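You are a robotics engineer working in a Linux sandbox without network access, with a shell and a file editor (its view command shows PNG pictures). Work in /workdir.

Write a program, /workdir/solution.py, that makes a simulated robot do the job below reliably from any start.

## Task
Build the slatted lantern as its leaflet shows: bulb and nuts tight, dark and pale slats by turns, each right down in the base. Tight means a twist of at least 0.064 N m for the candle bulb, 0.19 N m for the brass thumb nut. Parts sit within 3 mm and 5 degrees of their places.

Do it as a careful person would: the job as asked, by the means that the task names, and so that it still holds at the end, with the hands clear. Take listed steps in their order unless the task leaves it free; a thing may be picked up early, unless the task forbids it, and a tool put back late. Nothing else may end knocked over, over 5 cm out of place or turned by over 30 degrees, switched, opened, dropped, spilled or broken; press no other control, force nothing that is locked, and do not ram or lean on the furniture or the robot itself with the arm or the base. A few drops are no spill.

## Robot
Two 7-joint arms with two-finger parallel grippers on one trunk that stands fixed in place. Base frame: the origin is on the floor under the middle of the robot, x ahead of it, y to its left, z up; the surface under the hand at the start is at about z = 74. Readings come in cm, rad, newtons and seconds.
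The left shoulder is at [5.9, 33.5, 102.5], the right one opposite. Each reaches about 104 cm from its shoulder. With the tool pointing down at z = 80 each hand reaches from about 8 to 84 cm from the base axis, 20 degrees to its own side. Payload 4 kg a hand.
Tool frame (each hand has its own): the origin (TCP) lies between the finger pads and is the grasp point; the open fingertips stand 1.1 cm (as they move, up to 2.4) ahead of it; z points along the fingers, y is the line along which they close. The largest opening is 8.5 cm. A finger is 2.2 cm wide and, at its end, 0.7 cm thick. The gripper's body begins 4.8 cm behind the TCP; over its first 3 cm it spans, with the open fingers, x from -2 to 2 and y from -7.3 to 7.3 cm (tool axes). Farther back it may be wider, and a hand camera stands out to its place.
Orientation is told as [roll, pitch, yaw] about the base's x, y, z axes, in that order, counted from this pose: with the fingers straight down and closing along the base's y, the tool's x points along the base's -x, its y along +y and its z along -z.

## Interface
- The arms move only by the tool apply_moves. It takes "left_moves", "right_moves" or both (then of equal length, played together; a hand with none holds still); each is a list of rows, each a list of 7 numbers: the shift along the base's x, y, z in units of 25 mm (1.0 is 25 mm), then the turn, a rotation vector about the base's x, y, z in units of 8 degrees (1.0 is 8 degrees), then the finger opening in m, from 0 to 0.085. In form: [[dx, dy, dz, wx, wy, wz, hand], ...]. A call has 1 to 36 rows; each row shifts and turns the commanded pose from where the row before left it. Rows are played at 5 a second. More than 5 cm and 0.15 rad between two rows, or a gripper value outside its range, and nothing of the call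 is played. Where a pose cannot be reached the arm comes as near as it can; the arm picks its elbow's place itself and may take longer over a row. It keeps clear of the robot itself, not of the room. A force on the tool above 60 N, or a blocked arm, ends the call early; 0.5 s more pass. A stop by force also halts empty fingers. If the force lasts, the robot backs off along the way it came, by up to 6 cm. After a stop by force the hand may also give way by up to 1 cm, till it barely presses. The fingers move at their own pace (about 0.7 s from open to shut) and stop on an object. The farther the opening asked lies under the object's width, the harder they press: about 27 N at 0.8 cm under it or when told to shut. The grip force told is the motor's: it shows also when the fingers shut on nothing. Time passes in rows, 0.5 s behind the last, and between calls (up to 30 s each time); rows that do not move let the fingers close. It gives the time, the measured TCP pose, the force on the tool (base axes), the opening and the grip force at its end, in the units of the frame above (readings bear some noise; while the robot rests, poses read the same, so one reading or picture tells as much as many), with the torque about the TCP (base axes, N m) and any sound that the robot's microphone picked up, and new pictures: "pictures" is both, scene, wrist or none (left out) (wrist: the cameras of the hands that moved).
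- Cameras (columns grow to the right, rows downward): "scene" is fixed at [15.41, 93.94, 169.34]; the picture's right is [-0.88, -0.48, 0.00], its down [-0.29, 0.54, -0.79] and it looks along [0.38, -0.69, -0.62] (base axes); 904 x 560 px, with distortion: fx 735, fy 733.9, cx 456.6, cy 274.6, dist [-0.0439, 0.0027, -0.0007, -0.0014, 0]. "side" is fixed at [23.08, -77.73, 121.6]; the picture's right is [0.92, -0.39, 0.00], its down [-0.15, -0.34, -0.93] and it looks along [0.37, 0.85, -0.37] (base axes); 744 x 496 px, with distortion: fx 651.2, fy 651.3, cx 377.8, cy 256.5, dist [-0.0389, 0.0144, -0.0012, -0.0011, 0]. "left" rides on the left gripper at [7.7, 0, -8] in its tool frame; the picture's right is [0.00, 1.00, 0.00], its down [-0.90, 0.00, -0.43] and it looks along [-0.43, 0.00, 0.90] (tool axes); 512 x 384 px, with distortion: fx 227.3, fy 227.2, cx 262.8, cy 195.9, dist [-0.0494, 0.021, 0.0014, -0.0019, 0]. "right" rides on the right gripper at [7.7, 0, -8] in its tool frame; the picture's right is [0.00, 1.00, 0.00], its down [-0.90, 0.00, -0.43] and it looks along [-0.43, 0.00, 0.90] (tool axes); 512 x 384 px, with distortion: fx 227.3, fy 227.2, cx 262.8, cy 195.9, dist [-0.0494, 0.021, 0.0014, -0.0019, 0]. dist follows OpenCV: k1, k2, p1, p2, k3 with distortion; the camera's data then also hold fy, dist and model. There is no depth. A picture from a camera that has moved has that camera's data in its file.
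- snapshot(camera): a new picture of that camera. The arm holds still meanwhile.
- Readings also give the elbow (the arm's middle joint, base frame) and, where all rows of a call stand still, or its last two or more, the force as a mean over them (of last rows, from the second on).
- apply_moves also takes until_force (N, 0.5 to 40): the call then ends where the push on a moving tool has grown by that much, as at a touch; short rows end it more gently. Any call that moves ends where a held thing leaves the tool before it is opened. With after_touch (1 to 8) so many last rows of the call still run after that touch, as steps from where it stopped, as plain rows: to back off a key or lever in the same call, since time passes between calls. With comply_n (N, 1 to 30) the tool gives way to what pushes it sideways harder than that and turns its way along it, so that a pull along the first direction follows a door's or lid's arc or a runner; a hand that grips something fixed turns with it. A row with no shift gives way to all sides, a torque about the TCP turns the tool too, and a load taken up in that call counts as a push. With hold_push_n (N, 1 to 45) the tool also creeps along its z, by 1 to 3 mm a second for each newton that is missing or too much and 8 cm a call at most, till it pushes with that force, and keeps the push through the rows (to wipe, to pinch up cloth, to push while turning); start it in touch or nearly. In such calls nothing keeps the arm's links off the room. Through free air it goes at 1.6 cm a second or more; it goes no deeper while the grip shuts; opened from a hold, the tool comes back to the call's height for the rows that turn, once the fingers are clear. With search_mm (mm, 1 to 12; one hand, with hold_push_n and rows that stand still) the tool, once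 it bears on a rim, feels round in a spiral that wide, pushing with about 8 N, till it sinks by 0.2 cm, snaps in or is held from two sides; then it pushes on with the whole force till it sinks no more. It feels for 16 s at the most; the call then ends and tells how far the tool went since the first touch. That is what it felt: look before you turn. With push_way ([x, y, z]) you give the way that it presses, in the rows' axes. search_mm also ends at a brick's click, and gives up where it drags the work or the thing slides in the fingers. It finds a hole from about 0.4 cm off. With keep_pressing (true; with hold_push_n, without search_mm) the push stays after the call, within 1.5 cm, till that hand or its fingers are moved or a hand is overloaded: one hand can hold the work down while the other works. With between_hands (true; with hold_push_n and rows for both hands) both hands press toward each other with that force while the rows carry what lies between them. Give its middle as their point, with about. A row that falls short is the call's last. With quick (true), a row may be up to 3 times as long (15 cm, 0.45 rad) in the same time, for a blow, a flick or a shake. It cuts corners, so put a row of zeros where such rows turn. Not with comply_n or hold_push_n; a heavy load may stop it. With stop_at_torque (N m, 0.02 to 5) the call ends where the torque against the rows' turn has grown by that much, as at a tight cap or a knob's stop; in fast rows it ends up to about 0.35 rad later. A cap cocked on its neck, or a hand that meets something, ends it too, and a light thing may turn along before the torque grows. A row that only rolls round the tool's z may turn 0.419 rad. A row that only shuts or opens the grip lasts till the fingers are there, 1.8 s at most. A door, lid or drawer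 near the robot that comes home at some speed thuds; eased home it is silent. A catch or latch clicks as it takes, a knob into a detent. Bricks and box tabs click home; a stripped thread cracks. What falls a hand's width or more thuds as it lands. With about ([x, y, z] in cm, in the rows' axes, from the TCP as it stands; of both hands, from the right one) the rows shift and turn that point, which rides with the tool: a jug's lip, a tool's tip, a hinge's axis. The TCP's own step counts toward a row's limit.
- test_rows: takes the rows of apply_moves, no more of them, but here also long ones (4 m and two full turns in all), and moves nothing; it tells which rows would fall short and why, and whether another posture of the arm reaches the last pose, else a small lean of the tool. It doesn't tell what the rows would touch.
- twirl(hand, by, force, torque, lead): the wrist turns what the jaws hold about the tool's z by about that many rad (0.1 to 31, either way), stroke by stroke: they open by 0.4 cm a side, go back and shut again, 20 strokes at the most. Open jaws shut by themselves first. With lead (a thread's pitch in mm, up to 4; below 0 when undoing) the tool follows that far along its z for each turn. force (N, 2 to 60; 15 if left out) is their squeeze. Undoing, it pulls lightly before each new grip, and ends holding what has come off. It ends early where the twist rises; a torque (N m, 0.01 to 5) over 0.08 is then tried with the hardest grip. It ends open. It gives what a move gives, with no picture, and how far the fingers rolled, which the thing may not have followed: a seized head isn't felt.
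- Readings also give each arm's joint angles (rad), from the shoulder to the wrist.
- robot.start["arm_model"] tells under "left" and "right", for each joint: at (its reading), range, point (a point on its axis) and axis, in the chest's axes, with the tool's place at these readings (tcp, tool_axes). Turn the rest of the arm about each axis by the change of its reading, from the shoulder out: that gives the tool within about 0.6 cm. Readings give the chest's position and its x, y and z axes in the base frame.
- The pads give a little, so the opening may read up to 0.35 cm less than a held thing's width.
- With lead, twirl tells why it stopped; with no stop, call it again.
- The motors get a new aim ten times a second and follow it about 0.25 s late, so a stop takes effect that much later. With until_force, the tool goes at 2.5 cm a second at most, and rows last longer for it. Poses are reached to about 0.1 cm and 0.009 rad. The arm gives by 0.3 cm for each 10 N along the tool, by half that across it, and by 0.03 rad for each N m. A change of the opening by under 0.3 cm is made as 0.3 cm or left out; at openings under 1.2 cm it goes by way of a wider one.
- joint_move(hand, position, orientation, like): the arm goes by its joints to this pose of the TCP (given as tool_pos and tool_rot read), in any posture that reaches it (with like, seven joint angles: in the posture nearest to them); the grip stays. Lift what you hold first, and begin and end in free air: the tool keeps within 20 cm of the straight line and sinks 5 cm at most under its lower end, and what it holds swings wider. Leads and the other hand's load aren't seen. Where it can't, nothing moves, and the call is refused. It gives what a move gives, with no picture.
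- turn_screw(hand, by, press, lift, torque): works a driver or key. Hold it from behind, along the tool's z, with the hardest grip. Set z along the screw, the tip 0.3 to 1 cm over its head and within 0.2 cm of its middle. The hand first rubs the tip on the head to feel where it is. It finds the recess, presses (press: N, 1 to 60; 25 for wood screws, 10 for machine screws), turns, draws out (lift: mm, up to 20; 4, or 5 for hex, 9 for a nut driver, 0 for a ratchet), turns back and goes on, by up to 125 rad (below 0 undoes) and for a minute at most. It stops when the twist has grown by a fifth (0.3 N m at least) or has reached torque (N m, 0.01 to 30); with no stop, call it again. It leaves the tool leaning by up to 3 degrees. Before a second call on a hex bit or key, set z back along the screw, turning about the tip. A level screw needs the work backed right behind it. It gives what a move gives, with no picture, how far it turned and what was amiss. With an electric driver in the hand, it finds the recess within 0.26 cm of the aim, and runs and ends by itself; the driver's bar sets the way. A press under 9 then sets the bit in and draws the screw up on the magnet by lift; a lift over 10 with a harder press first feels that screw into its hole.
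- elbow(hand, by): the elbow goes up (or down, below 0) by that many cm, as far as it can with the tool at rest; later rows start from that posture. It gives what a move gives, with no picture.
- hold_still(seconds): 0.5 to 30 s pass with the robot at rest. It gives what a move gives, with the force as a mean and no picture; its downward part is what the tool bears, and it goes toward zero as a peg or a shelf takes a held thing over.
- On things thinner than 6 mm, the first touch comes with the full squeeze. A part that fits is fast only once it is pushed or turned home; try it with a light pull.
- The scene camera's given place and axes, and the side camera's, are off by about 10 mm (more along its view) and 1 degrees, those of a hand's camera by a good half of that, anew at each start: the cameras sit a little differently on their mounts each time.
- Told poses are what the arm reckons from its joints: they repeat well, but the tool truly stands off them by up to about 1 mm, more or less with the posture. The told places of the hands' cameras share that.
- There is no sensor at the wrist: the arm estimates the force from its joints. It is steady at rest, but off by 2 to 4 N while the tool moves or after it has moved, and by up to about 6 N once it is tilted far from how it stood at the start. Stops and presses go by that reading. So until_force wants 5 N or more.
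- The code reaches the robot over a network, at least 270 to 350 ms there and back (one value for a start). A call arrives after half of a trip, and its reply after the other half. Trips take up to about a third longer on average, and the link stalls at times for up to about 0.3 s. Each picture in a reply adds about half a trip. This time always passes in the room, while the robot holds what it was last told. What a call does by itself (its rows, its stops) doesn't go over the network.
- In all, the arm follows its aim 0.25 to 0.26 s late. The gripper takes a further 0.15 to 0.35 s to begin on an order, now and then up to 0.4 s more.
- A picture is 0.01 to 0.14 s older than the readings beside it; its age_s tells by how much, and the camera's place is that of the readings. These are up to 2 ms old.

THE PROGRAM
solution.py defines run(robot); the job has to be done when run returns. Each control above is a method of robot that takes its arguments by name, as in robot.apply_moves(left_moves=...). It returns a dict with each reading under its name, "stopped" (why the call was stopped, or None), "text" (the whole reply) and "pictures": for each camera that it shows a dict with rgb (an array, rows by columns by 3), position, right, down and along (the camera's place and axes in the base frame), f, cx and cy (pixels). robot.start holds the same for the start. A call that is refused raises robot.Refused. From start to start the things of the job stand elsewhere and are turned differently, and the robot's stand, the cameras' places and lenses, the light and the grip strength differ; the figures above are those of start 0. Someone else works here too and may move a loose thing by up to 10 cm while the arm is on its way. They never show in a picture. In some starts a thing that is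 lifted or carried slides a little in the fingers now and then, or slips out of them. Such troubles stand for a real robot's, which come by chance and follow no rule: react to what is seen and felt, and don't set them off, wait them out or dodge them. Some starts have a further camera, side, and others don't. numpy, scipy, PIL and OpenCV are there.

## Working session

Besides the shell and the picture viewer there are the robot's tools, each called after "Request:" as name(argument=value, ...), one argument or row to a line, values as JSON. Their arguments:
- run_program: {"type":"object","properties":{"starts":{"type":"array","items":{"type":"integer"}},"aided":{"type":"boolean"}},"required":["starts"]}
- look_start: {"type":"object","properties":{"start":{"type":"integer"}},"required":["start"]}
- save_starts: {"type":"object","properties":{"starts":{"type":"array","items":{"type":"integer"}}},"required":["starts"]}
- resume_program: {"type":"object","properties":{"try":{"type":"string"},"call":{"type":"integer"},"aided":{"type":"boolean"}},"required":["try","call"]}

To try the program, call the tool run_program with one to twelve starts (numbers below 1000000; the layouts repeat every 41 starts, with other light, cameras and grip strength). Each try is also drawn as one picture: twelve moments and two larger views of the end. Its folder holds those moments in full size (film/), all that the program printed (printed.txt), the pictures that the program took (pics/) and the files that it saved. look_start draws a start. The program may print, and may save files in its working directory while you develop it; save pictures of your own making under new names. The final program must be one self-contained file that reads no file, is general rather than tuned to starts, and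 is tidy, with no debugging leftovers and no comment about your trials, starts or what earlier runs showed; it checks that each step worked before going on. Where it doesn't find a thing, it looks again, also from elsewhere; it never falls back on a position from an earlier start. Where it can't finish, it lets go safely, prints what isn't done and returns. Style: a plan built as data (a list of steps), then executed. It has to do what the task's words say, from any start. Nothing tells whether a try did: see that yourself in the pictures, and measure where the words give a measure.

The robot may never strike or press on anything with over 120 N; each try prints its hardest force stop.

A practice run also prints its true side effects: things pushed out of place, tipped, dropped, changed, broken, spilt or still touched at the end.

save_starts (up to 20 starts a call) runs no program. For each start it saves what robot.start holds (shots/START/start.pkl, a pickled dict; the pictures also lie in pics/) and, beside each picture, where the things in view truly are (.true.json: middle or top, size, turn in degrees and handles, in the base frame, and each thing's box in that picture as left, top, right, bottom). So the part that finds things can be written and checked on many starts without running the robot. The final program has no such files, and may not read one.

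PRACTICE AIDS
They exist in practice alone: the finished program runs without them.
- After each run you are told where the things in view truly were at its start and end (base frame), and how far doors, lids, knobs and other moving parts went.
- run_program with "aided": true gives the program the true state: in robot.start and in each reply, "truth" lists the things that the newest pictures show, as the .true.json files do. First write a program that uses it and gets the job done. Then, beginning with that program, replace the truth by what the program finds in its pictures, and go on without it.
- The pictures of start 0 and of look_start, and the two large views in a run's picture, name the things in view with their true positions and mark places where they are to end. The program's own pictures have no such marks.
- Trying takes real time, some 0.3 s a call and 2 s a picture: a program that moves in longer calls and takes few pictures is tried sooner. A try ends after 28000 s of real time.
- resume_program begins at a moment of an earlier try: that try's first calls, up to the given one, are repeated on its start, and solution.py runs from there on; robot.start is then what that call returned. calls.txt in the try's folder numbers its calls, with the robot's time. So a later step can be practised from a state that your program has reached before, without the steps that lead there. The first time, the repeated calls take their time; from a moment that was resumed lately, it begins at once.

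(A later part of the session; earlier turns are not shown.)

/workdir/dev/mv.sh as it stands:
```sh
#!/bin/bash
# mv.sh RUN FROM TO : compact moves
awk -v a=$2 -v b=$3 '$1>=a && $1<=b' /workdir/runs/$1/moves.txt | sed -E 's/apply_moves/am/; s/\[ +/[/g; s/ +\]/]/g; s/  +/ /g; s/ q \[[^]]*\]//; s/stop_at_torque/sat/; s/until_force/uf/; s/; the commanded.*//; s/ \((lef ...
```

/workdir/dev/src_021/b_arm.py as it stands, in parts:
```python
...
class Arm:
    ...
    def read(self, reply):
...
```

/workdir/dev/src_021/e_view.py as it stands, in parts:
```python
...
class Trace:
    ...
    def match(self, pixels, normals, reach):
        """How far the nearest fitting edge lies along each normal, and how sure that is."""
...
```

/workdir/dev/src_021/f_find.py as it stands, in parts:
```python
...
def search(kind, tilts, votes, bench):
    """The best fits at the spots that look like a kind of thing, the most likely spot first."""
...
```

```bash
cd /workdir/dev; n=$(grep -m1 "hardest at" ../runs/021_start138/moves.txt | cut -d' ' -f1); W=260 ./mv.sh 021_start138 $((n-6)) $((n+4)); echo; W=230 ./mv.sh 021_start125 660 670; echo; grep -E "^(493|495|496|497|498|501|507|519) " ../runs/021_start83/moves.txt | cut -c1-420; grep -E "^(7[4-9]|80) " ../runs/021_start83/moves.txt | cut -c1-330
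```

```text
626 snap right 199
627 t=1759.3 am l 1 [63.31 17.67 79.43] yaw 60 lean 28 f [1.2 0.6 0.6] tq [-0.16 0.22 -0.04] op 2.37 sq 23.9 
628 t=1760.4 am l 1 [63.35 17.58 79.27] yaw 60 lean 28 f [-0.1 -0.2 1.1] tq [-0.12 0.08 0.1] op 2.37 sq 23.6 
629 t=1763.1 am l 7 {'uf': 8} [63.38 17.52 77.97] yaw 60 lean 28 f [-0.1 0.6 2.4] tq [-0.05 0.04 0.08] op 2.37 sq 24.1 stopped in row 7: the force on the tool changed by as much as was asked
630 snap left 200
631 snap right 201
632 t=1776.8 am l 2 {'hold_push_n': 10 'search_mm': 4 'push_way': [0 0 -1]} [63.78 17.85 77.83] yaw 61 lean 27 f [0.5 1.0 0.3] tq [-0.07 0.04 -0.27] op 2.37 sq 29.3 the left tool went since the first touch: [0.41 0.32 -0.14] | stops so far: 1 the hardest at 60
633 t=1778.3 am l 3 {'uf': 11} [63.97 17.98 77.83] yaw 61 lean 27 f [-0.4 0.6 3.7] tq [0.19 -0.01 -0.29] op 2.37 sq 29.9 stops so far: 1 the hardest at 60 N
634 snap left 202
635 snap right 203
636 t=1781.3 am l 1 [63.88 17.91 77.73] yaw 61 lean 27 f [-0.2 2.1 7.8] tq [-0.22 -0.18 0.01] op 3.35 sq 1.1 stops so far: 1 the hardest at 60 N

660 t=1642.6 am l 6 {'uf': 11} [60.72 0.02 95.2] yaw 15 lean 12 f [-1.1 0.3 1.6] tq [-0.05 0.08 -0.12] op 2.37 sq 26.6 stopped in row 6: the force on the tool changed by as much as was asked
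661 snap left 204
662 snap right 205
663 t=1661.8 am l 2 {'hold_push_n': 10 'search_mm': 4 'push_way': [0 0 -1]} [60.85 -0.2 94.92] yaw 15 lean 13 f [2.0 5.3 8.5] tq [-0.07 -0.06 -0.19] op 2.37 sq 26.8 the left tool went since the first touch: [0.1 -0.18 -0.31]
664 t=1663.2 am l 3 {'uf': 11} [60.84 -0.24 94.92] yaw 15 lean 13 f [0.2 6.0 13.6] tq [0.02 -0.04 -0.19] op 2.37 sq 27.4 
665 snap left 206
666 snap right 207
667 t=1667.2 am l 1 [60.83 -0.12 94.91] yaw 15 lean 13 f [-1.0 -0.7 0.3] tq [-0.1 -0.05 -0.14] op 3.29 sq 0.1 
668 t=1668.4 am l 2 [60.36 -0.73 96.66] yaw 14 lean 12 f [0.1 0.3 -0.5] tq [-0.14 -0.04 -0.25] op 3.29 sq 0.1 
669 t=1669.5 am l 1 [60.39 -0.71 98.61] yaw 14 lean 12 f [-1.6 -0.7 -0.2] tq [0.15 -0.25 -0.21] op 3.29 sq 0.1 
670 t=1670.8 am r 1 [46.41 3.87 107.7] yaw -15 lean 35 f [-0.9 -0.7 -0.9] tq [0.01 -0.33 0.32] op 8.51 sq 0.2 

493 t=1282.0 apply_moves l 4  [61.31  6.63 97.74] yaw 30 lean 0 f [-1.2, 0.9, -1.4] tq [-0.08, -0.13, 0.04] op 2.52 sq 33.9 q [ 0.56  0.8   0.29  0.89 -0.2   1.48  2.29] 
495 t=1289.0 apply_moves r 25  [ 46.12   5.35 105.33] yaw -0 lean 35 f [-2.5, 2.4, -2.5] tq [-0.4, -0.36, -0.14] op 8.52 sq 0.0 q [ 0.37  0.6  -1.11  1.54  1.17  1.37  1.46] right hand out of reach, approached as far as the arm can: row 25 (row 25: the arm would meet the other arm; short by 1.5 cm and 0.0 rad)
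496 t=1290.3 apply_moves l 1  [61.27  6.75 99.74] yaw 30 lean 0 f [1.5, 0.9, 0.6] tq [-0.08, 0.33, -0.05] op 2.52 sq 33.3 q [ 0.56  0.79  0.32  0.84 -0.22  1.54  2.29] 
497 t=1291.5 apply_moves r 1  [ 46.12   5.29 107.45] yaw -0 lean 35 f [-2.4, 1.0, -1.7] tq [-0.23, -0.2, -0.07] op 8.52 sq 0.0 q [ 0.37  0.58 -1.13  1.49  1.15  1.4   1.51] 
498 t=1295.9 apply_moves r 13  [ 44.91 -43.85 103.02] yaw -30 lean 0 f [-0.9, 1.4, 0.4] tq [-0.09, 0.08, 0.11] op 8.52 sq 0.0 q [-1.12  0.7  -1.53  1.59  0.71  1.53  2.19] 
501 t=1301.8 apply_moves r 13  [ 46.04   5.27 105.32] yaw -1 lean 34 f [-1.8, 2.3, -1.4] tq [-0.33, -0.23, -0.14] op 8.52 sq 0.0 q [ 0.36  0.6  -1.11  1.53  1.15  1.37  1.46] right hand out of reach, approached as far as the arm can: row 13 (row 13: the arm would meet the other arm; short by 1.3 cm and 0.017 rad)
507 t=1315.4 apply_moves r 13  [ 46.14   4.79 105.46] yaw -1 lean 34 f [-1.6, 3.0, 1.1] tq [-0.44, -0.03, -0.25] op 8.52 sq 0.2 q [ 0.35  0.59 -1.11  1.53  1.14  1.36  1.48] right hand out of reach, approached as far as the arm can: row 13 (row 13: the arm would meet the other arm; short by 1.8 cm and 0.035 rad)
519 t=1343.4 apply_moves r 13  [ 46.1    5.94 105.42] yaw -1 lean 34 f [-1.9, 1.8, -0.9] tq [-0.33, -0.18, -0.16] op 8.52 sq 0.2 q [1.17 0.37 0.18 1.55 0.54 0.95 1.86] right hand out of reach, approached as far as the arm can: row 13 (row 13: the arm would meet the other arm; short by 1.0 cm and 0.017 rad)
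74 t=174.1 apply_moves l 11 {'until_force': 8} [66.87  1.15 82.64] yaw -0 lean 23 f [-1.0, 2.1, -2.5] tq [-0.28, -0.18, -0.21] op 5.68 sq 31.0 q [ 0.13  1.14 -1.04  1.28  1.38  1.12  1.81] stopped in row 8 (left hand): the force on the tool changed by as much as was asked; the commanded pose now lies on the row's line, as far al
75 snap left 38
76 snap right 39
77 t=176.9 apply_moves l 3  [66.46  1.06 83.33] yaw 0 lean 38 f [3.9, 0.9, -1.9] tq [-0.16, 0.25, -0.16] op 5.68 sq 31.3 q [ 0.18  1.04 -0.89  1.55  1.72  1.    1.35] 
78 t=178.0 apply_moves l 1  [66.42  1.07 83.34] yaw 0 lean 39 f [4.9, -0.9, 0.8] tq [-0.15, 0.26, -0.1] op 5.68 sq 31.2 q [ 0.17  1.05 -0.91  1.56  1.73  1.02  1.35] 
79 t=179.2 apply_moves l 1  [66.42  1.07 83.34] yaw 0 lean 38 f [6.3, -3.0, 4.3] tq [0.12, 0.44, 0.08] op 5.68 sq 30.7 q [ 0.17  1.05 -0.91  1.55  1.73  1.02  1.35] 
80 t=180.2 apply_moves l 1  [66.44  1.08 83.33] yaw 0 lean 38 f [7.6, -3.6, 7.7] tq [0.17, 0.59, 0.11] op 5.68 sq 30.8 q [ 0.17  1.05 -0.91  1.55  1.73  1.02  1.35] 
```

```bash
cd /workdir/dev; grep -E "^668 " ../runs/021_start125/moves.txt | cut -c200-500; cat > t58.py <<'EOF'
# insertion statistics
import re,glob,collections,sys
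S=collections.defaultdict(list)
for f in sorted(glob.glob('/workdir/runs/0[12]*/log.txt')):
    run=f.split('/')[-2]
    if int(run[:3])<int(sys.argv[1]): continue
    L=open(f).read().split('\nSTEP ')
    mv={}
    for l in open(f.replace('log.txt','moves.txt')):
        if 'search_mm' in l: mv[int(l.split()[0])]=l
    for blk in L[1:]:
        title=blk.split('\n')[0].split(': ')[1]; kind=title.split()[0] if 'slat' not in title else 'slat'
        lines=blk.split('\n'); ev=[]
        for i,l in enumerate(lines):
            m=re.match(r'\s+lower (\d+) short (\S+) miss \[(.*?)\] f \[(.*?)\] op (\S+) ?(TOUCH)?',l)
            if m:
                n=int(m[1]); mm=[float(x) for x in m[3].split()]
                ev.append(('S' if n-1 in mv else '')+f'{float(m[2]):.2f}'+(f'({mm[0]:.2f},{mm[1]:.2f})' if kind in sys.argv else ''))
            elif 'RECOVER' in l and ev: ev.append('|')
        if ev: S[kind].append((run,title,ev))
for k,v in S.items():
    print(k,len(v),'first try',sum(len(e)==1 for _,_,e in v))
    for run,t,e in v:
        if len(e)>1: print('    ',run,t,' '.join(e)[:200])
EOF
python t58.py 14
```

```text
collar 23 first try 17
     015_start12 collar over the socket 2.87 0.07
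     015_start9 collar over the socket 2.58 3.01 S0.16
     016_start15 collar over the socket 2.52 S0.10
     017_start22 collar over the socket 3.06 0.09
     020_start97 collar over the socket 2.94 0.09
     021_start83 collar over the socket 2.78 | 2.83 S-0.13
bulb 23 first try 23
shade 19 first try 16
     015_start10 shade into the collar 1.21 0.19
     021_start83 shade into the collar 1.25 S0.26
     021_start85 shade into the collar 1.29 S0.80 0.17
sleeve 82 first try 41
     014_start11 sleeve onto the far left rod 0.28 | 13.21 13.17 S11.46 10.94 10.82 10.73 10.73 S9.64 | 8.85 6.68 S5.66 5.85 5.96 4.88 4.82 S3.43 | 4.49 4.28 S3.31 3.23 3.14 3.11 2.87 S1.28
     014_start4 sleeve onto the far left rod 14.14 0.09 | 13.13 13.09 S11.25 11.36 11.10 8.90 8.79 S7.77 | 8.58 7.71 S7.35 7.71 7.77 7.63 7.64 S4.39 | 4.08 4.13 S0.14
     014_start5 sleeve onto the far left rod 0.09 | | 14.11 13.15 S12.97 13.12 13.14 13.14 13.11 S13.01 | 14.16 14.12 S13.15 13.05 13.09 13.08 13.09 S12.93
     015_start10 sleeve onto the far right rod 14.99 14.06 S0.13
     015_start12 sleeve onto the near left rod 14.91 14.11 S-0.02
     015_start12 sleeve onto the near right rod 13.96 14.08 S0.12
     015_start13 sleeve onto the near left rod 13.97 14.11 S-0.05
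     015_start9 sleeve onto the far left rod 14.12 14.08 S0.10
     015_start9 sleeve onto the near left rod 14.02 14.12 S-0.07
     015_start9 sleeve onto the near right rod 14.05 14.09
     016_start12 sleeve onto the far left rod 14.03 S0.16
     016_start12 sleeve onto the near left rod 14.05 S0.08
     016_start12 sleeve onto the near right rod 14.07 S0.05
     016_start13 sleeve onto the far left rod 14.06 S0.07
     016_start13 sleeve onto the near right rod 14.01 S0.11
     016_start15 sleeve onto the far left rod 14.08 S0.04
     016_start15 sleeve onto the near left rod 14.04 S-0.17
     016_start15 sleeve onto the near right rod 13.97 S0.12
     016_start9 sleeve onto the near left rod 14.04 S0.05
     016_start9 sleeve onto the near right rod 14.00 S0.16
     018_start16 sleeve onto the far left rod 14.00 S0.06
     018_start16 sleeve onto the far right rod 13.97 S0.05
     018_start16 sleeve onto the near right rod 14.08 S0.03
     018_start17 sleeve onto the near right rod 14.11 S-0.06
     018_start18 sleeve onto the far left rod 14.07 S0.17
     018_start18 sleeve onto the far right rod 13.99 S0.11
     018_start4 sleeve onto the far left rod 14.07 S0.01
     018_start4 sleeve onto the far right rod 14.11 S0.04
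     020_start121 sleeve onto the near left rod 13.99 S0.11
     020_start84 sleeve onto the near left rod 14.12 S0.13
     020_start84 sleeve onto the near right rod 14.09 S0.15
     020_start88 sleeve onto the far left rod 14.05 S0.19
     020_start97 sleeve onto the near left rod 14.10 S0.09
     020_start97 sleeve onto the near right rod 14.14 S0.12
     021_start125 sleeve onto the near left rod 14.82 14.83 S13.89 S-0.05
     021_start125 sleeve onto the near right rod 14.89 13.99 S0.05
     021_start138 sleeve onto the far left rod 14.13 S0.17
     021_start138 sleeve onto the far right rod 14.17 S0.11
     021_start138 sleeve onto the near right rod 14.19 S0.11
     021_start83 sleeve onto the near left rod 14.03 S0.22
     021_start85 sleeve onto the far right rod 14.24 S0.32
let 2 first try 2
frame 18 first try 10
     016_start12 frame onto the rods 0.77 S-0.04
     016_start13 frame onto the rods 2.01 1.03 S0.06
     016_start15 frame onto the rods 1.95 0.55 S-0.06
     020_start121 frame onto the rods 0.51 S-0.07
     020_start84 frame onto the rods 1.12 S0.01
     021_start125 frame onto the rods 1.85 1.41 S-0.01
     021_start83 frame onto the rods 1.23 S0.16
     021_start85 frame onto the rods 1.84 2.01 S1.02 S0.04
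nut 45 first try 29
     015_start13 nut onto the far left rod 0.11 0.23 S-0.14
     016_start12 nut onto the far left rod 0.27 0.35 S-0.07
     016_start12 nut onto the far right rod 0.39 0.13
     016_start12 nut onto the near right rod 0.35 0.12
     016_start15 nut onto the near right rod 0.02 | | |
     020_start121 nut onto the far right rod 0.42 0.39 S0.05
     020_start88 nut onto the near right rod 0.08 0.49 0.18
     021_start125 nut onto the far left rod 0.33 0.42 S0.03
     021_start125 nut onto the far right rod 0.23 0.23 S-0.11
     021_start125 nut onto the near left rod 0.32 0.10
     021_start125 nut onto the near right rod 0.02 | -0.02 0.35 0.34 S0.11 |
     021_start138 nut onto the far right rod 0.39 0.15
     021_start138 nut onto the near right rod -0.00 0.15 0.04 S0.05 0.12 | | 0.16 0.16 S0.09 0.10 0.14 | 0.17 0.06 0.11 0.04 | | 0.19 0.11 0.21 | 0.08 0.13 0.20 |
     021_start83 nut onto the near left rod 0.15 0.23
     021_start83 nut onto the near right rod 0.52 0.16
     021_start85 nut onto the far left rod 0.41 0.29 S-0.33 | 0.98 1.04 S0.49 0.45 S-0.25 0.48 S0.34 | | | | | |
slat 58 first try 45
     016_start12 dark slat into the right side 0.22 0.30 S0.35 | 0.32 0.32
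     016_start12 pale slat into the far side 0.41 0.45 S0.21
     016_start13 dark slat into the left side 1.49 -0.00
     016_start13 pale slat into the far side 0.31 0.35 S-0.06 |
     016_start13 pale slat into the right side 0.16 0.76 S0.50 0.55 S0.21 |
     016_start9 pale slat into the far side 0.32 0.32 S0.32 0.32 S0.30 | 0.30 0.30 S0.30 0.42 S0.21 0.30 S0.03 | |
     018_start18 pale slat into the right side 2.08 0.14
     020_start121 pale slat into the far side 14.69 14.70 14.53 14.75 14.70 14.67 14.62 14.58 12.67 | 15.31 15.27 15.31 15.27 1.90 S1.77 S1.70 S1.60 1.55 | 1.97 2.46 S1.67 1.42 S1.30 1.84 S0.63 |
     020_start121 pale slat into the right side 0.77 -0.11
     021_start125 dark slat into the right side 1.36 0.17
     021_start125 pale slat into the far side 15.24 15.60 15.65 15.01 15.73 15.09 15.06 | 15.66 15.04 14.97 15.70 15.75 0.88
     021_start125 pale slat into the near side 1.51 -0.08
     021_start83 pale slat into the right side 14.68 -0.26
```

```bash
cd /workdir/dev; cat > t59.py <<'EOF'
import re,glob,collections,sys,numpy as np
np.set_printoptions(precision=2,suppress=True)
def vec(s): return np.array([float(x) for x in s.split()])
for f in sorted(glob.glob('/workdir/runs/0[12]*/log.txt')):
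    run=f.split('/')[-2]
    if int(run[:3])<15: continue
    txt=open(f).read(); m=re.search(r'lantern \[(.*?)\] ax .*? hd (\S+)',txt)
    if not m: continue
    lan=vec(m[1]); hd=np.radians(float(m[2]))
    mv={}
    for l in open(f.replace('log.txt','moves.txt')):
        m=re.match(r'(\d+) t=.*? yaw (\S+) lean (\d+)',l)
        if m: mv[int(m[1])]=(float(m[2]),int(m[3]),'search_mm' in l)
    for blk in txt.split('\nSTEP ')[1:]:
        title=blk.split('\n')[0].split(': ')[1]
        if not title.startswith('nut onto'): continue
        w=np.array([1 if 'far' in title else -1,1 if 'left' in title else -1])*5.8
        seat=lan[:2]+np.array([[np.cos(hd),-np.sin(hd)],[np.sin(hd),np.cos(hd)]])@w; lines=blk.split('\n'); out=[]
        for i,l in enumerate(lines):
            m=re.match(r'\s+lower (\d+) short (\S+) miss \[(.*?)\] f \[(.*?)\] op (\S+)',l)
            if m and 'sight' in lines[i+1]:
                p=vec(re.search(r'nut: \[(.*?)\]',lines[i+1])[1])
                if p[2]<90: continue
                yaw,lean,_=mv[int(m[1])]; a=np.radians(yaw); R=np.array([[np.cos(a),np.sin(a)],[-np.sin(a),np.cos(a)]])
                sh=p[2]-lan[2]-14.46
                out.append(f"{'S' if mv.get(int(m[1])-1,(0,0,0))[2] else ''}{sh:.2f} aim{R@vec(m[3])} saw{R@(p[:2]-seat)}")
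                info=f'y{yaw:.0f} l{lean} op{m[5]}'
        if out: print(run[-6:],title[13:-4],info,' | '.join(out[:3]))
EOF
python t59.py
```

```text
tart13 far left y30 l7 op2.39 0.22 aim[ 0.03 -0.1 ] saw[ 0.06 -0.08] | 0.26 aim[-0.04 -0.  ] saw[-0.06 -0.03]
tart12 far left y16 l16 op2.37 0.29 aim[ 0.01 -0.01] saw[ 0.03 -0.05] | 0.33 aim[ 0.03 -0.1 ] saw[-0.01 -0.06] | S0.05 aim[ 0.05 -0.13] saw[0.06 0.  ]
tart12 far right y-0 l20 op2.37 0.43 aim[0.04 0.02] saw[-0.02 -0.01] | 0.07 aim[-0.13 -0.02] saw[-0.09 -0.04]
tart12 near left y30 l0 op2.5 0.06 aim[ 0.05 -0.02] saw[0.07 0.05]
tart12 near right y15 l30 op2.37 0.40 aim[-0.03  0.02] saw[ 0.07 -0.09] | 0.06 aim[ 0.04 -0.  ] saw[-0.03  0.1 ]
tart13 far left y30 l15 op2.36 0.07 aim[-0.01 -0.08] saw[-0.01 -0.06]
tart13 far right y15 l20 op2.36 0.07 aim[-0.02 -0.  ] saw[-0.01  0.  ]
tart13 near left y30 l0 op2.36 0.11 aim[-0.01 -0.02] saw[0.02 0.01]
tart13 near right y15 l30 op2.49 0.09 aim[ 0.07 -0.02] saw[ 0.   -0.03]
tart15 far left y-0 l15 op2.56 0.09 aim[0.02 0.01] saw[-0.02 -0.02]
tart15 far right y-120 l20 op2.36 0.14 aim[-0.07  0.03] saw[-0.07  0.06]
tart15 near left y15 l28 op2.36 0.07 aim[ 0.02 -0.01] saw[0.02 0.01]
tart15 near right y15 l15 op2.36 -0.01 aim[ 0.1  -0.04] saw[ 0.13 -0.05]
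start9 far left y0 l15 op2.56 0.10 aim[0.03 0.06] saw[ 0.01 -0.02]
start9 far right y-15 l20 op2.56 0.06 aim[ 0.01 -0.02] saw[ 0.03 -0.06]
start9 near left y30 l0 op2.56 0.08 aim[0. 0.] saw[0.03 0.01]
start9 near right y-15 l16 op2.35 0.15 aim[-0.1   0.02] saw[-0.13  0.02]
art121 far left y0 l30 op2.52 0.06 aim[0.01 0.01] saw[0.03 0.01]
art121 far right y-14 l29 op2.38 0.39 aim[0.02 0.04] saw[0.02 0.06] | 0.38 aim[0.   0.02] saw[0.01 0.04] | S0.01 aim[0.22 0.06] saw[0.23 0.  ]
art121 near left y-30 l1 op2.38 0.12 aim[-0.07  0.09] saw[-0.04  0.09]
art121 near right y-15 l10 op2.38 0.04 aim[0.04 0.01] saw[-0.03  0.04]
tart84 far left y15 l15 op2.39 0.10 aim[0.03 0.02] saw[ 0.02 -0.03]
tart84 far right y0 l30 op2.37 0.06 aim[ 0.03 -0.1 ] saw[ 0.04 -0.09]
tart84 near left y15 l10 op2.44 0.09 aim[0.05 0.02] saw[0.06 0.09]
tart88 far left y-0 l17 op2.41 0.13 aim[ 0.   -0.02] saw[-0.07  0.01]
tart88 far right y-15 l20 op2.48 0.08 aim[0.03 0.02] saw[-0.04 -0.06]
tart88 near left y30 l5 op2.37 0.15 aim[ 0.07 -0.03] saw[0.05 0.02]
tart88 near right y-14 l11 op2.37 0.50 aim[-0.03 -0.05] saw[-0.01 -0.02] | 0.16 aim[-0.07 -0.04] saw[-0.1  -0.02]
tart97 far left y0 l15 op2.55 0.10 aim[-0.07  0.03] saw[-0.04 -0.04]
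tart97 far right y-120 l17 op2.35 0.13 aim[0.02 0.08] saw[0.05 0.02]
tart97 near left y15 l26 op2.35 0.07 aim[0.11 0.11] saw[0.06 0.05]
art125 far left y16 l17 op2.37 0.31 aim[-0.05  0.02] saw[0.   0.04] | 0.37 aim[ 0.13 -0.  ] saw[0.13 0.04] | S0.15 aim[0.66 0.21] saw[0.61 0.17]
art125 far right y1 l27 op2.37 0.24 aim[-0.01  0.08] saw[0.09 0.08] | 0.23 aim[-0.02  0.02] saw[-0.03  0.  ] | S-0.09 aim[ 0.4  -0.03] saw[ 0.4  -0.01]
art125 near left y15 l6 op2.37 0.34 aim[ 0.04 -0.02] saw[ 0.04 -0.05] | 0.09 aim[-0.01  0.01] saw[-0.02  0.01]
art125 near right y15 l13 op2.37 0.38 aim[0.   0.04] saw[-0.02  0.04] | 0.39 aim[-0.05  0.02] saw[0.02 0.  ] | S0.09 aim[ 0.1  -0.25] saw[ 0.05 -0.1 ]
art138 far left y0 l15 op2.55 0.12 aim[-0.01  0.01] saw[-0.01 -0.01]
art138 far right y0 l34 op2.37 0.37 aim[-0.01  0.  ] saw[0.03 0.03] | 0.09 aim[ 0.01 -0.01] saw[ 0.02 -0.01]
art138 near left y-0 l10 op2.37 0.11 aim[0.   0.06] saw[0.05 0.03]
tart83 far left y0 l15 op2.56 0.08 aim[0.05 0.01] saw[0.1  0.04]
tart83 far right y-15 l20 op2.36 0.06 aim[ 0.08 -0.13] saw[ 0.02 -0.19]
tart83 near left y30 l2 op2.44 0.21 aim[0.02 0.05] saw[0.04 0.06] | 0.17 aim[0.05 0.01] saw[0.04 0.02]
tart83 near right y-30 l2 op2.36 0.46 aim[ 0.04 -0.05] saw[ 0.12 -0.03] | 0.12 aim[0.01 0.02] saw[-0.03  0.01]
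tart85 far left y5 l22 op2.36 0.49 aim[-0.05  0.  ] saw[ 0.06 -0.03] | 0.39 aim[-0.02 -0.11] saw[ 0.25 -0.1 ] | S-0.38 aim[-0.59 -0.74] saw[-0.64 -0.75]
```

```bash
cd /workdir/dev; ./lg 021_start125 22 23 | cut -c1-200 | head -60
```

```text
STEP 22 call 859 t=2131.2 real 4450: pale slat into the far side
 pick 859 right [63.67 -15.95 93.56] yaw 3 lean 67 open 2.3 cost 2.88
 sight 862 r pale slat: [65.01 -16.87 75.7] ax [0.6 3.] hd 0.3 moved [0.07 0.06 0.01] 0.3deg merit 0.69 seen 0.42
 sight 869 r pale slat: [73.36 7.57 95.22] ax [-0.6 0.2] hd 89.7 moved [0.29 0.09 -0.1] 0.5deg merit 0.73 seen 0.73
 watch 870 [61.95 10.72 105.54] yaw -15 lean 20
 sight 873 lr pale slat: [72.97 7.42 92.22] ax [0.1 0.5] hd 88.0 moved [-0.07 -0.27 -0.03] 1.2deg merit 0.80 seen 1.41 | frame off [-0.03 0.08 -0.] -0.0
 steer 876 x3 miss [0.05 -0.01 -0.07] ax [0.26 0.22] tool [72.7 6.76 110.31] yaw 91 lean 66
 sight 878 lr pale slat: [72.85 7.71 92.25] ax [0. 0.6] hd 89.4 moved [0.05 -0.07 0.01] 0.4deg merit 0.75 seen 1.40 | frame off [-0.03 0.07 -0.] -0.0
 steer 879 x1 miss [-0.01 0.01 0.09] ax [0.09 0.34] tool [72.57 6.84 110.46] yaw 92 lean 66
 lower 880 short 15.24 miss [0.04 0.14] f [0.9 -1.4 -0.4] op 0.53 TOUCH
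 sight 882 lr pale slat: [72.86 7.7 91.51] ax [-0.3 0.9] hd 89.7 moved [0.04 -0.15 0.06] 0.5deg merit 0.79 seen 1.36 | frame off [-0.03 0.07 -0.] -0.0
 sight 885 lr pale slat: [72.92 7.7 92.58] ax [-0.4 0.9] hd 89.2 moved [0.02 0.01 0.19] 0.5deg merit 0.78 seen 1.39 | frame off [-0.05 0.07 -0.01] -0.1
 steer 886 x1 miss [0.02 -0.02 -0.08] ax [-0.13 -0.03] tool [72.45 6.69 110.03] yaw 93 lean 67
 lower 887 short 15.60 miss [-0.06 0.06] f [0.3 -1.7 1.5] op 0.48 TOUCH
 sight 889 lr pale slat: [72.72 7.61 91.84] ax [-0.4 0.9] hd 89.7 moved [0. -0.15 0.03] 0.6deg merit 0.78 seen 1.42 | frame off [-0.04 0.08 -0.01] -0.0
 sight 892 lr pale slat: [72.71 7.61 92.28] ax [-0.4 0.9] hd 89.6 moved [-0. -0.01 0.02] 0.2deg merit 0.79 seen 1.41 | frame off [-0.04 0.08 -0.01] -0.0
 steer 896 x4 miss [0.01 0.01 0.01] ax [0. -0.03] tool [72.5 6.83 110.05] yaw 93 lean 68
 lower 897 short 15.65 miss [-0.03 0.21] f [0.2 -1.3 2.] op 0.48 TOUCH
 sight 899 lr pale slat: [72.75 7.72 91.92] ax [-0.1 0.8] hd 89.8 moved [0.01 -0.2 0.06] 0.6deg merit 0.74 seen 1.42 | frame off [-0.04 0.07 -0.01] -0.1
 sight 902 lr pale slat: [72.76 7.73 92.32] ax [-0.1 0.8] hd 89.6 moved [-0.02 0.03 0.01] 0.1deg merit 0.74 seen 1.40 | frame off [-0.03 0.07 -0.01] -0.0
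 steer 903 x1 miss [0.03 -0.02 -0.02] ax [-0.13 -0.03] tool [72.49 6.56 109.94] yaw 93 lean 68
 lower 904 short 15.01 miss [0.1 0.09] f [0.7 -1.2 1.8] op 0.53 TOUCH
 sight 906 lr pale slat: [73.09 7.62 91.19] ax [-1.1 0.7] hd 89.4 moved [0.22 -0.18 -0.02] 1.0deg merit 0.73 seen 1.36 | frame off [-0.03 0.06 -0.] -0.0
 sight 909 lr pale slat: [72.72 7.5 92.44] ax [-0.1 0.7] hd 89.7 moved [-0.19 0.07 0.05] 0.7deg merit 0.77 seen 1.39 | frame off [-0.04 0.07 -0.01] -0.0
 steer 911 x2 miss [0.01 0.05 -0.08] ax [-0.19 0.01] tool [72.35 6.77 109.85] yaw 93 lean 69
 sight 913 lr pale slat: [72.61 7.84 92.21] ax [-0.2 0.1] hd 89.7 moved [-0.02 0.01 -0.01] 0.4deg merit 0.69 seen 1.40 | frame off [-0.03 0.07 -0.] -0.0
 steer 913 x0 miss [-0.01 0.06 -0.09] ax [-0.09 -0.13] tool [72.35 6.77 109.85] yaw 93 lean 69
 lower 914 short 15.73 miss [-0.11 0.13] f [0.6 -1.4 2.1] op 0.48 TOUCH
 sight 916 lr pale slat: [72.67 7.63 91.94] ax [-0.5 0.9] hd 89.5 moved [0. -0.21 -0.] 0.9deg merit 0.75 seen 1.41 | frame off [-0.03 0.07 -0.] -0.1
 sight 919 lr pale slat: [72.47 7.7 92.21] ax [-0. 0.7] hd 89.4 moved [0.04 0.03 0.04] 0.1deg merit 0.71 seen 1.35 | frame off [-0.04 0.06 -0.01] -0.0
 steer 923 x4 miss [-0.02 -0.04 -0.01] ax [0.07 0.41] tool [72.59 6.78 109.89] yaw 94 lean 69
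 sight 925 lr pale slat: [72.79 7.74 92.3] ax [-0.1 0.6] hd 90.1 moved [-0.05 0.01 0.] 0.3deg merit 0.73 seen 1.40 | frame off [-0.03 0.07 -0.] -0.0
 steer 927 x2 miss [0.05 0.06 -0.04] ax [0.07 0.23] tool [72.72 6.84 109.86] yaw 94 lean 69
 lower 928 short 15.09 miss [0.24 0.36] f [1.1 -1.1 2.5] op 0.48 TOUCH
 sight 930 lr pale slat: [73.05 7.71 91.28] ax [-0.6 1.1] hd 89.5 moved [0.03 -0.35 -0.02] 1.2deg merit 0.70 seen 1.35 | frame off [-0.03 0.06 -0.] -0.0
 sight 933 lr pale slat: [72.97 7.54 92.28] ax [-0.4 1.5] hd 90.5 moved [0.04 -0.12 0.03] 0.4deg merit 0.74 seen 1.38 | frame off [-0.04 0.07 -0.01] -0.0
 steer 936 x3 miss [-0.01 0.06 -0.05] ax [-0.21 0.04] tool [72.41 6.93 109.82] yaw 93 lean 70
 sight 938 lr pale slat: [72.65 7.98 92.27] ax [-0.2 0.2] hd 89.6 moved [-0.07 0.14 0.01] 0.3deg merit 0.71 seen 1.39 | frame off [-0.04 0.06 -0.01] -0.0
 steer 939 x1 miss [0.01 0.03 0.01] ax [-0.06 -0.01] tool [72.5 6.75 109.87] yaw 93 lean 70
 lower 940 short 15.06 miss [0.14 0.21] f [1.4 -0.5 2.8] op 0.53 TOUCH
 sight 942 lr pale slat: [73.04 7.66 91.25] ax [-1.1 0.9] hd 89.7 moved [0.13 -0.25 -0.02] 1.2deg merit 0.67 seen 1.35 | frame off [-0.03 0.06 -0.] -0.0
pale slat into the far side: the pale slat does not go into its place
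 RECOVER 942
 sight 947 r pale slat: [72.63 8.01 95.37] ax [0.5 -0.5] hd 89.9 moved [-0.15 0.26 0.01] 1.0deg merit 0.68 seen 0.67
 watch 948 [61.63 11.01 105.81] yaw -15 lean 20
 sight 951 lr pale slat: [72.74 7.72 92.26] ax [0.4 0.3] hd 90.3 moved [0.08 -0.2 -0.03] 0.8deg merit 0.72 seen 1.39 | frame off [-0.03 0.09 -0.] -0.0
 steer 952 x1 miss [-0.06 -0.01 -0.14] ax [0.1 -0.04] tool [72.44 6.66 109.74] yaw 93 lean 71
 lower 953 short 15.66 miss [-0.12 0.15] f [1.6 -2.2 2.3] op 0.48 TOUCH
 sight 955 lr pale slat: [72.64 7.73 91.91] ax [-0.1 0.5] hd 89.8 moved [-0.01 -0.11 0.04] 0.3deg merit 0.73 seen 1.41 | frame off [-0.03 0.1 -0.] -0.0
 sight 958 lr pale slat: [72.64 7.7 92.31] ax [-0.1 0.6] hd 90.0 moved [0.01 0. 0.02] 0.2deg merit 0.73 seen 1.40 | frame off [-0.04 0.1 -0.] -0.0
 steer 959 x1 miss [0.05 0. 0.04] ax [0.04 0.23] tool [72.55 6.79 109.86] yaw 93 lean 71
 lower 960 short 15.04 miss [0.18 0.19] f [0.3 -1.5 1.4] op 0.53 TOUCH
 sight 962 lr pale slat: [73.05 7.68 91.24] ax [-1. 0.9] hd 89.9 moved [0.1 -0.21 -0.01] 0.9deg merit 0.69 seen 1.38 | frame off [-0.03 0.09 -0.] -0.1
 sight 965 lr pale slat: [72.79 7.63 92.37] ax [-0.3 1.2] hd 90.4 moved [-0.11 -0.01 0.01] 0.5deg merit 0.74 seen 1.39 | frame off [-0.03 0.1 -0.] -0.0
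 steer 967 x2 miss [0.02 -0.02 -0.03] ax [0.09 0.05] tool [72.55 6.83 109.78] yaw 92 lean 72
 sight 969 lr pale slat: [72.71 7.97 92.26] ax [0.1 0.3] hd 89.5 moved [-0.05 0.05 -0.02] 0.3deg merit 0.73 seen 1.40 | frame off [-0.03 0.1 -0.] -0.0
 steer 971 x2 miss [0.04 -0.01 -0.04] ax [0.23 0.07] tool [72.64 6.82 109.79] yaw 93 lean 72
 lower 972 short 14.97 miss [0.08 0.34] f [1.4 -0.1 1.4] op 0.53 TOUCH
 sight 974 lr pale slat: [73.05 7.68 91.12] ax [-0.8 1.1] hd 90.2 moved [0.2 -0.37 -0.06] 1.2deg merit 0.70 seen 1.36 | frame off [-0.03 0.09 -0.] -0.1
 sight 977 lr pale slat: [72.84 7.56 92.38] ax [-0.1 1.3] hd 90.5 moved [-0.1 0.04 0.08] 0.5deg merit 0.71 seen 1.38 | frame off [-0.04 0.1 -0.01] -0.0
```

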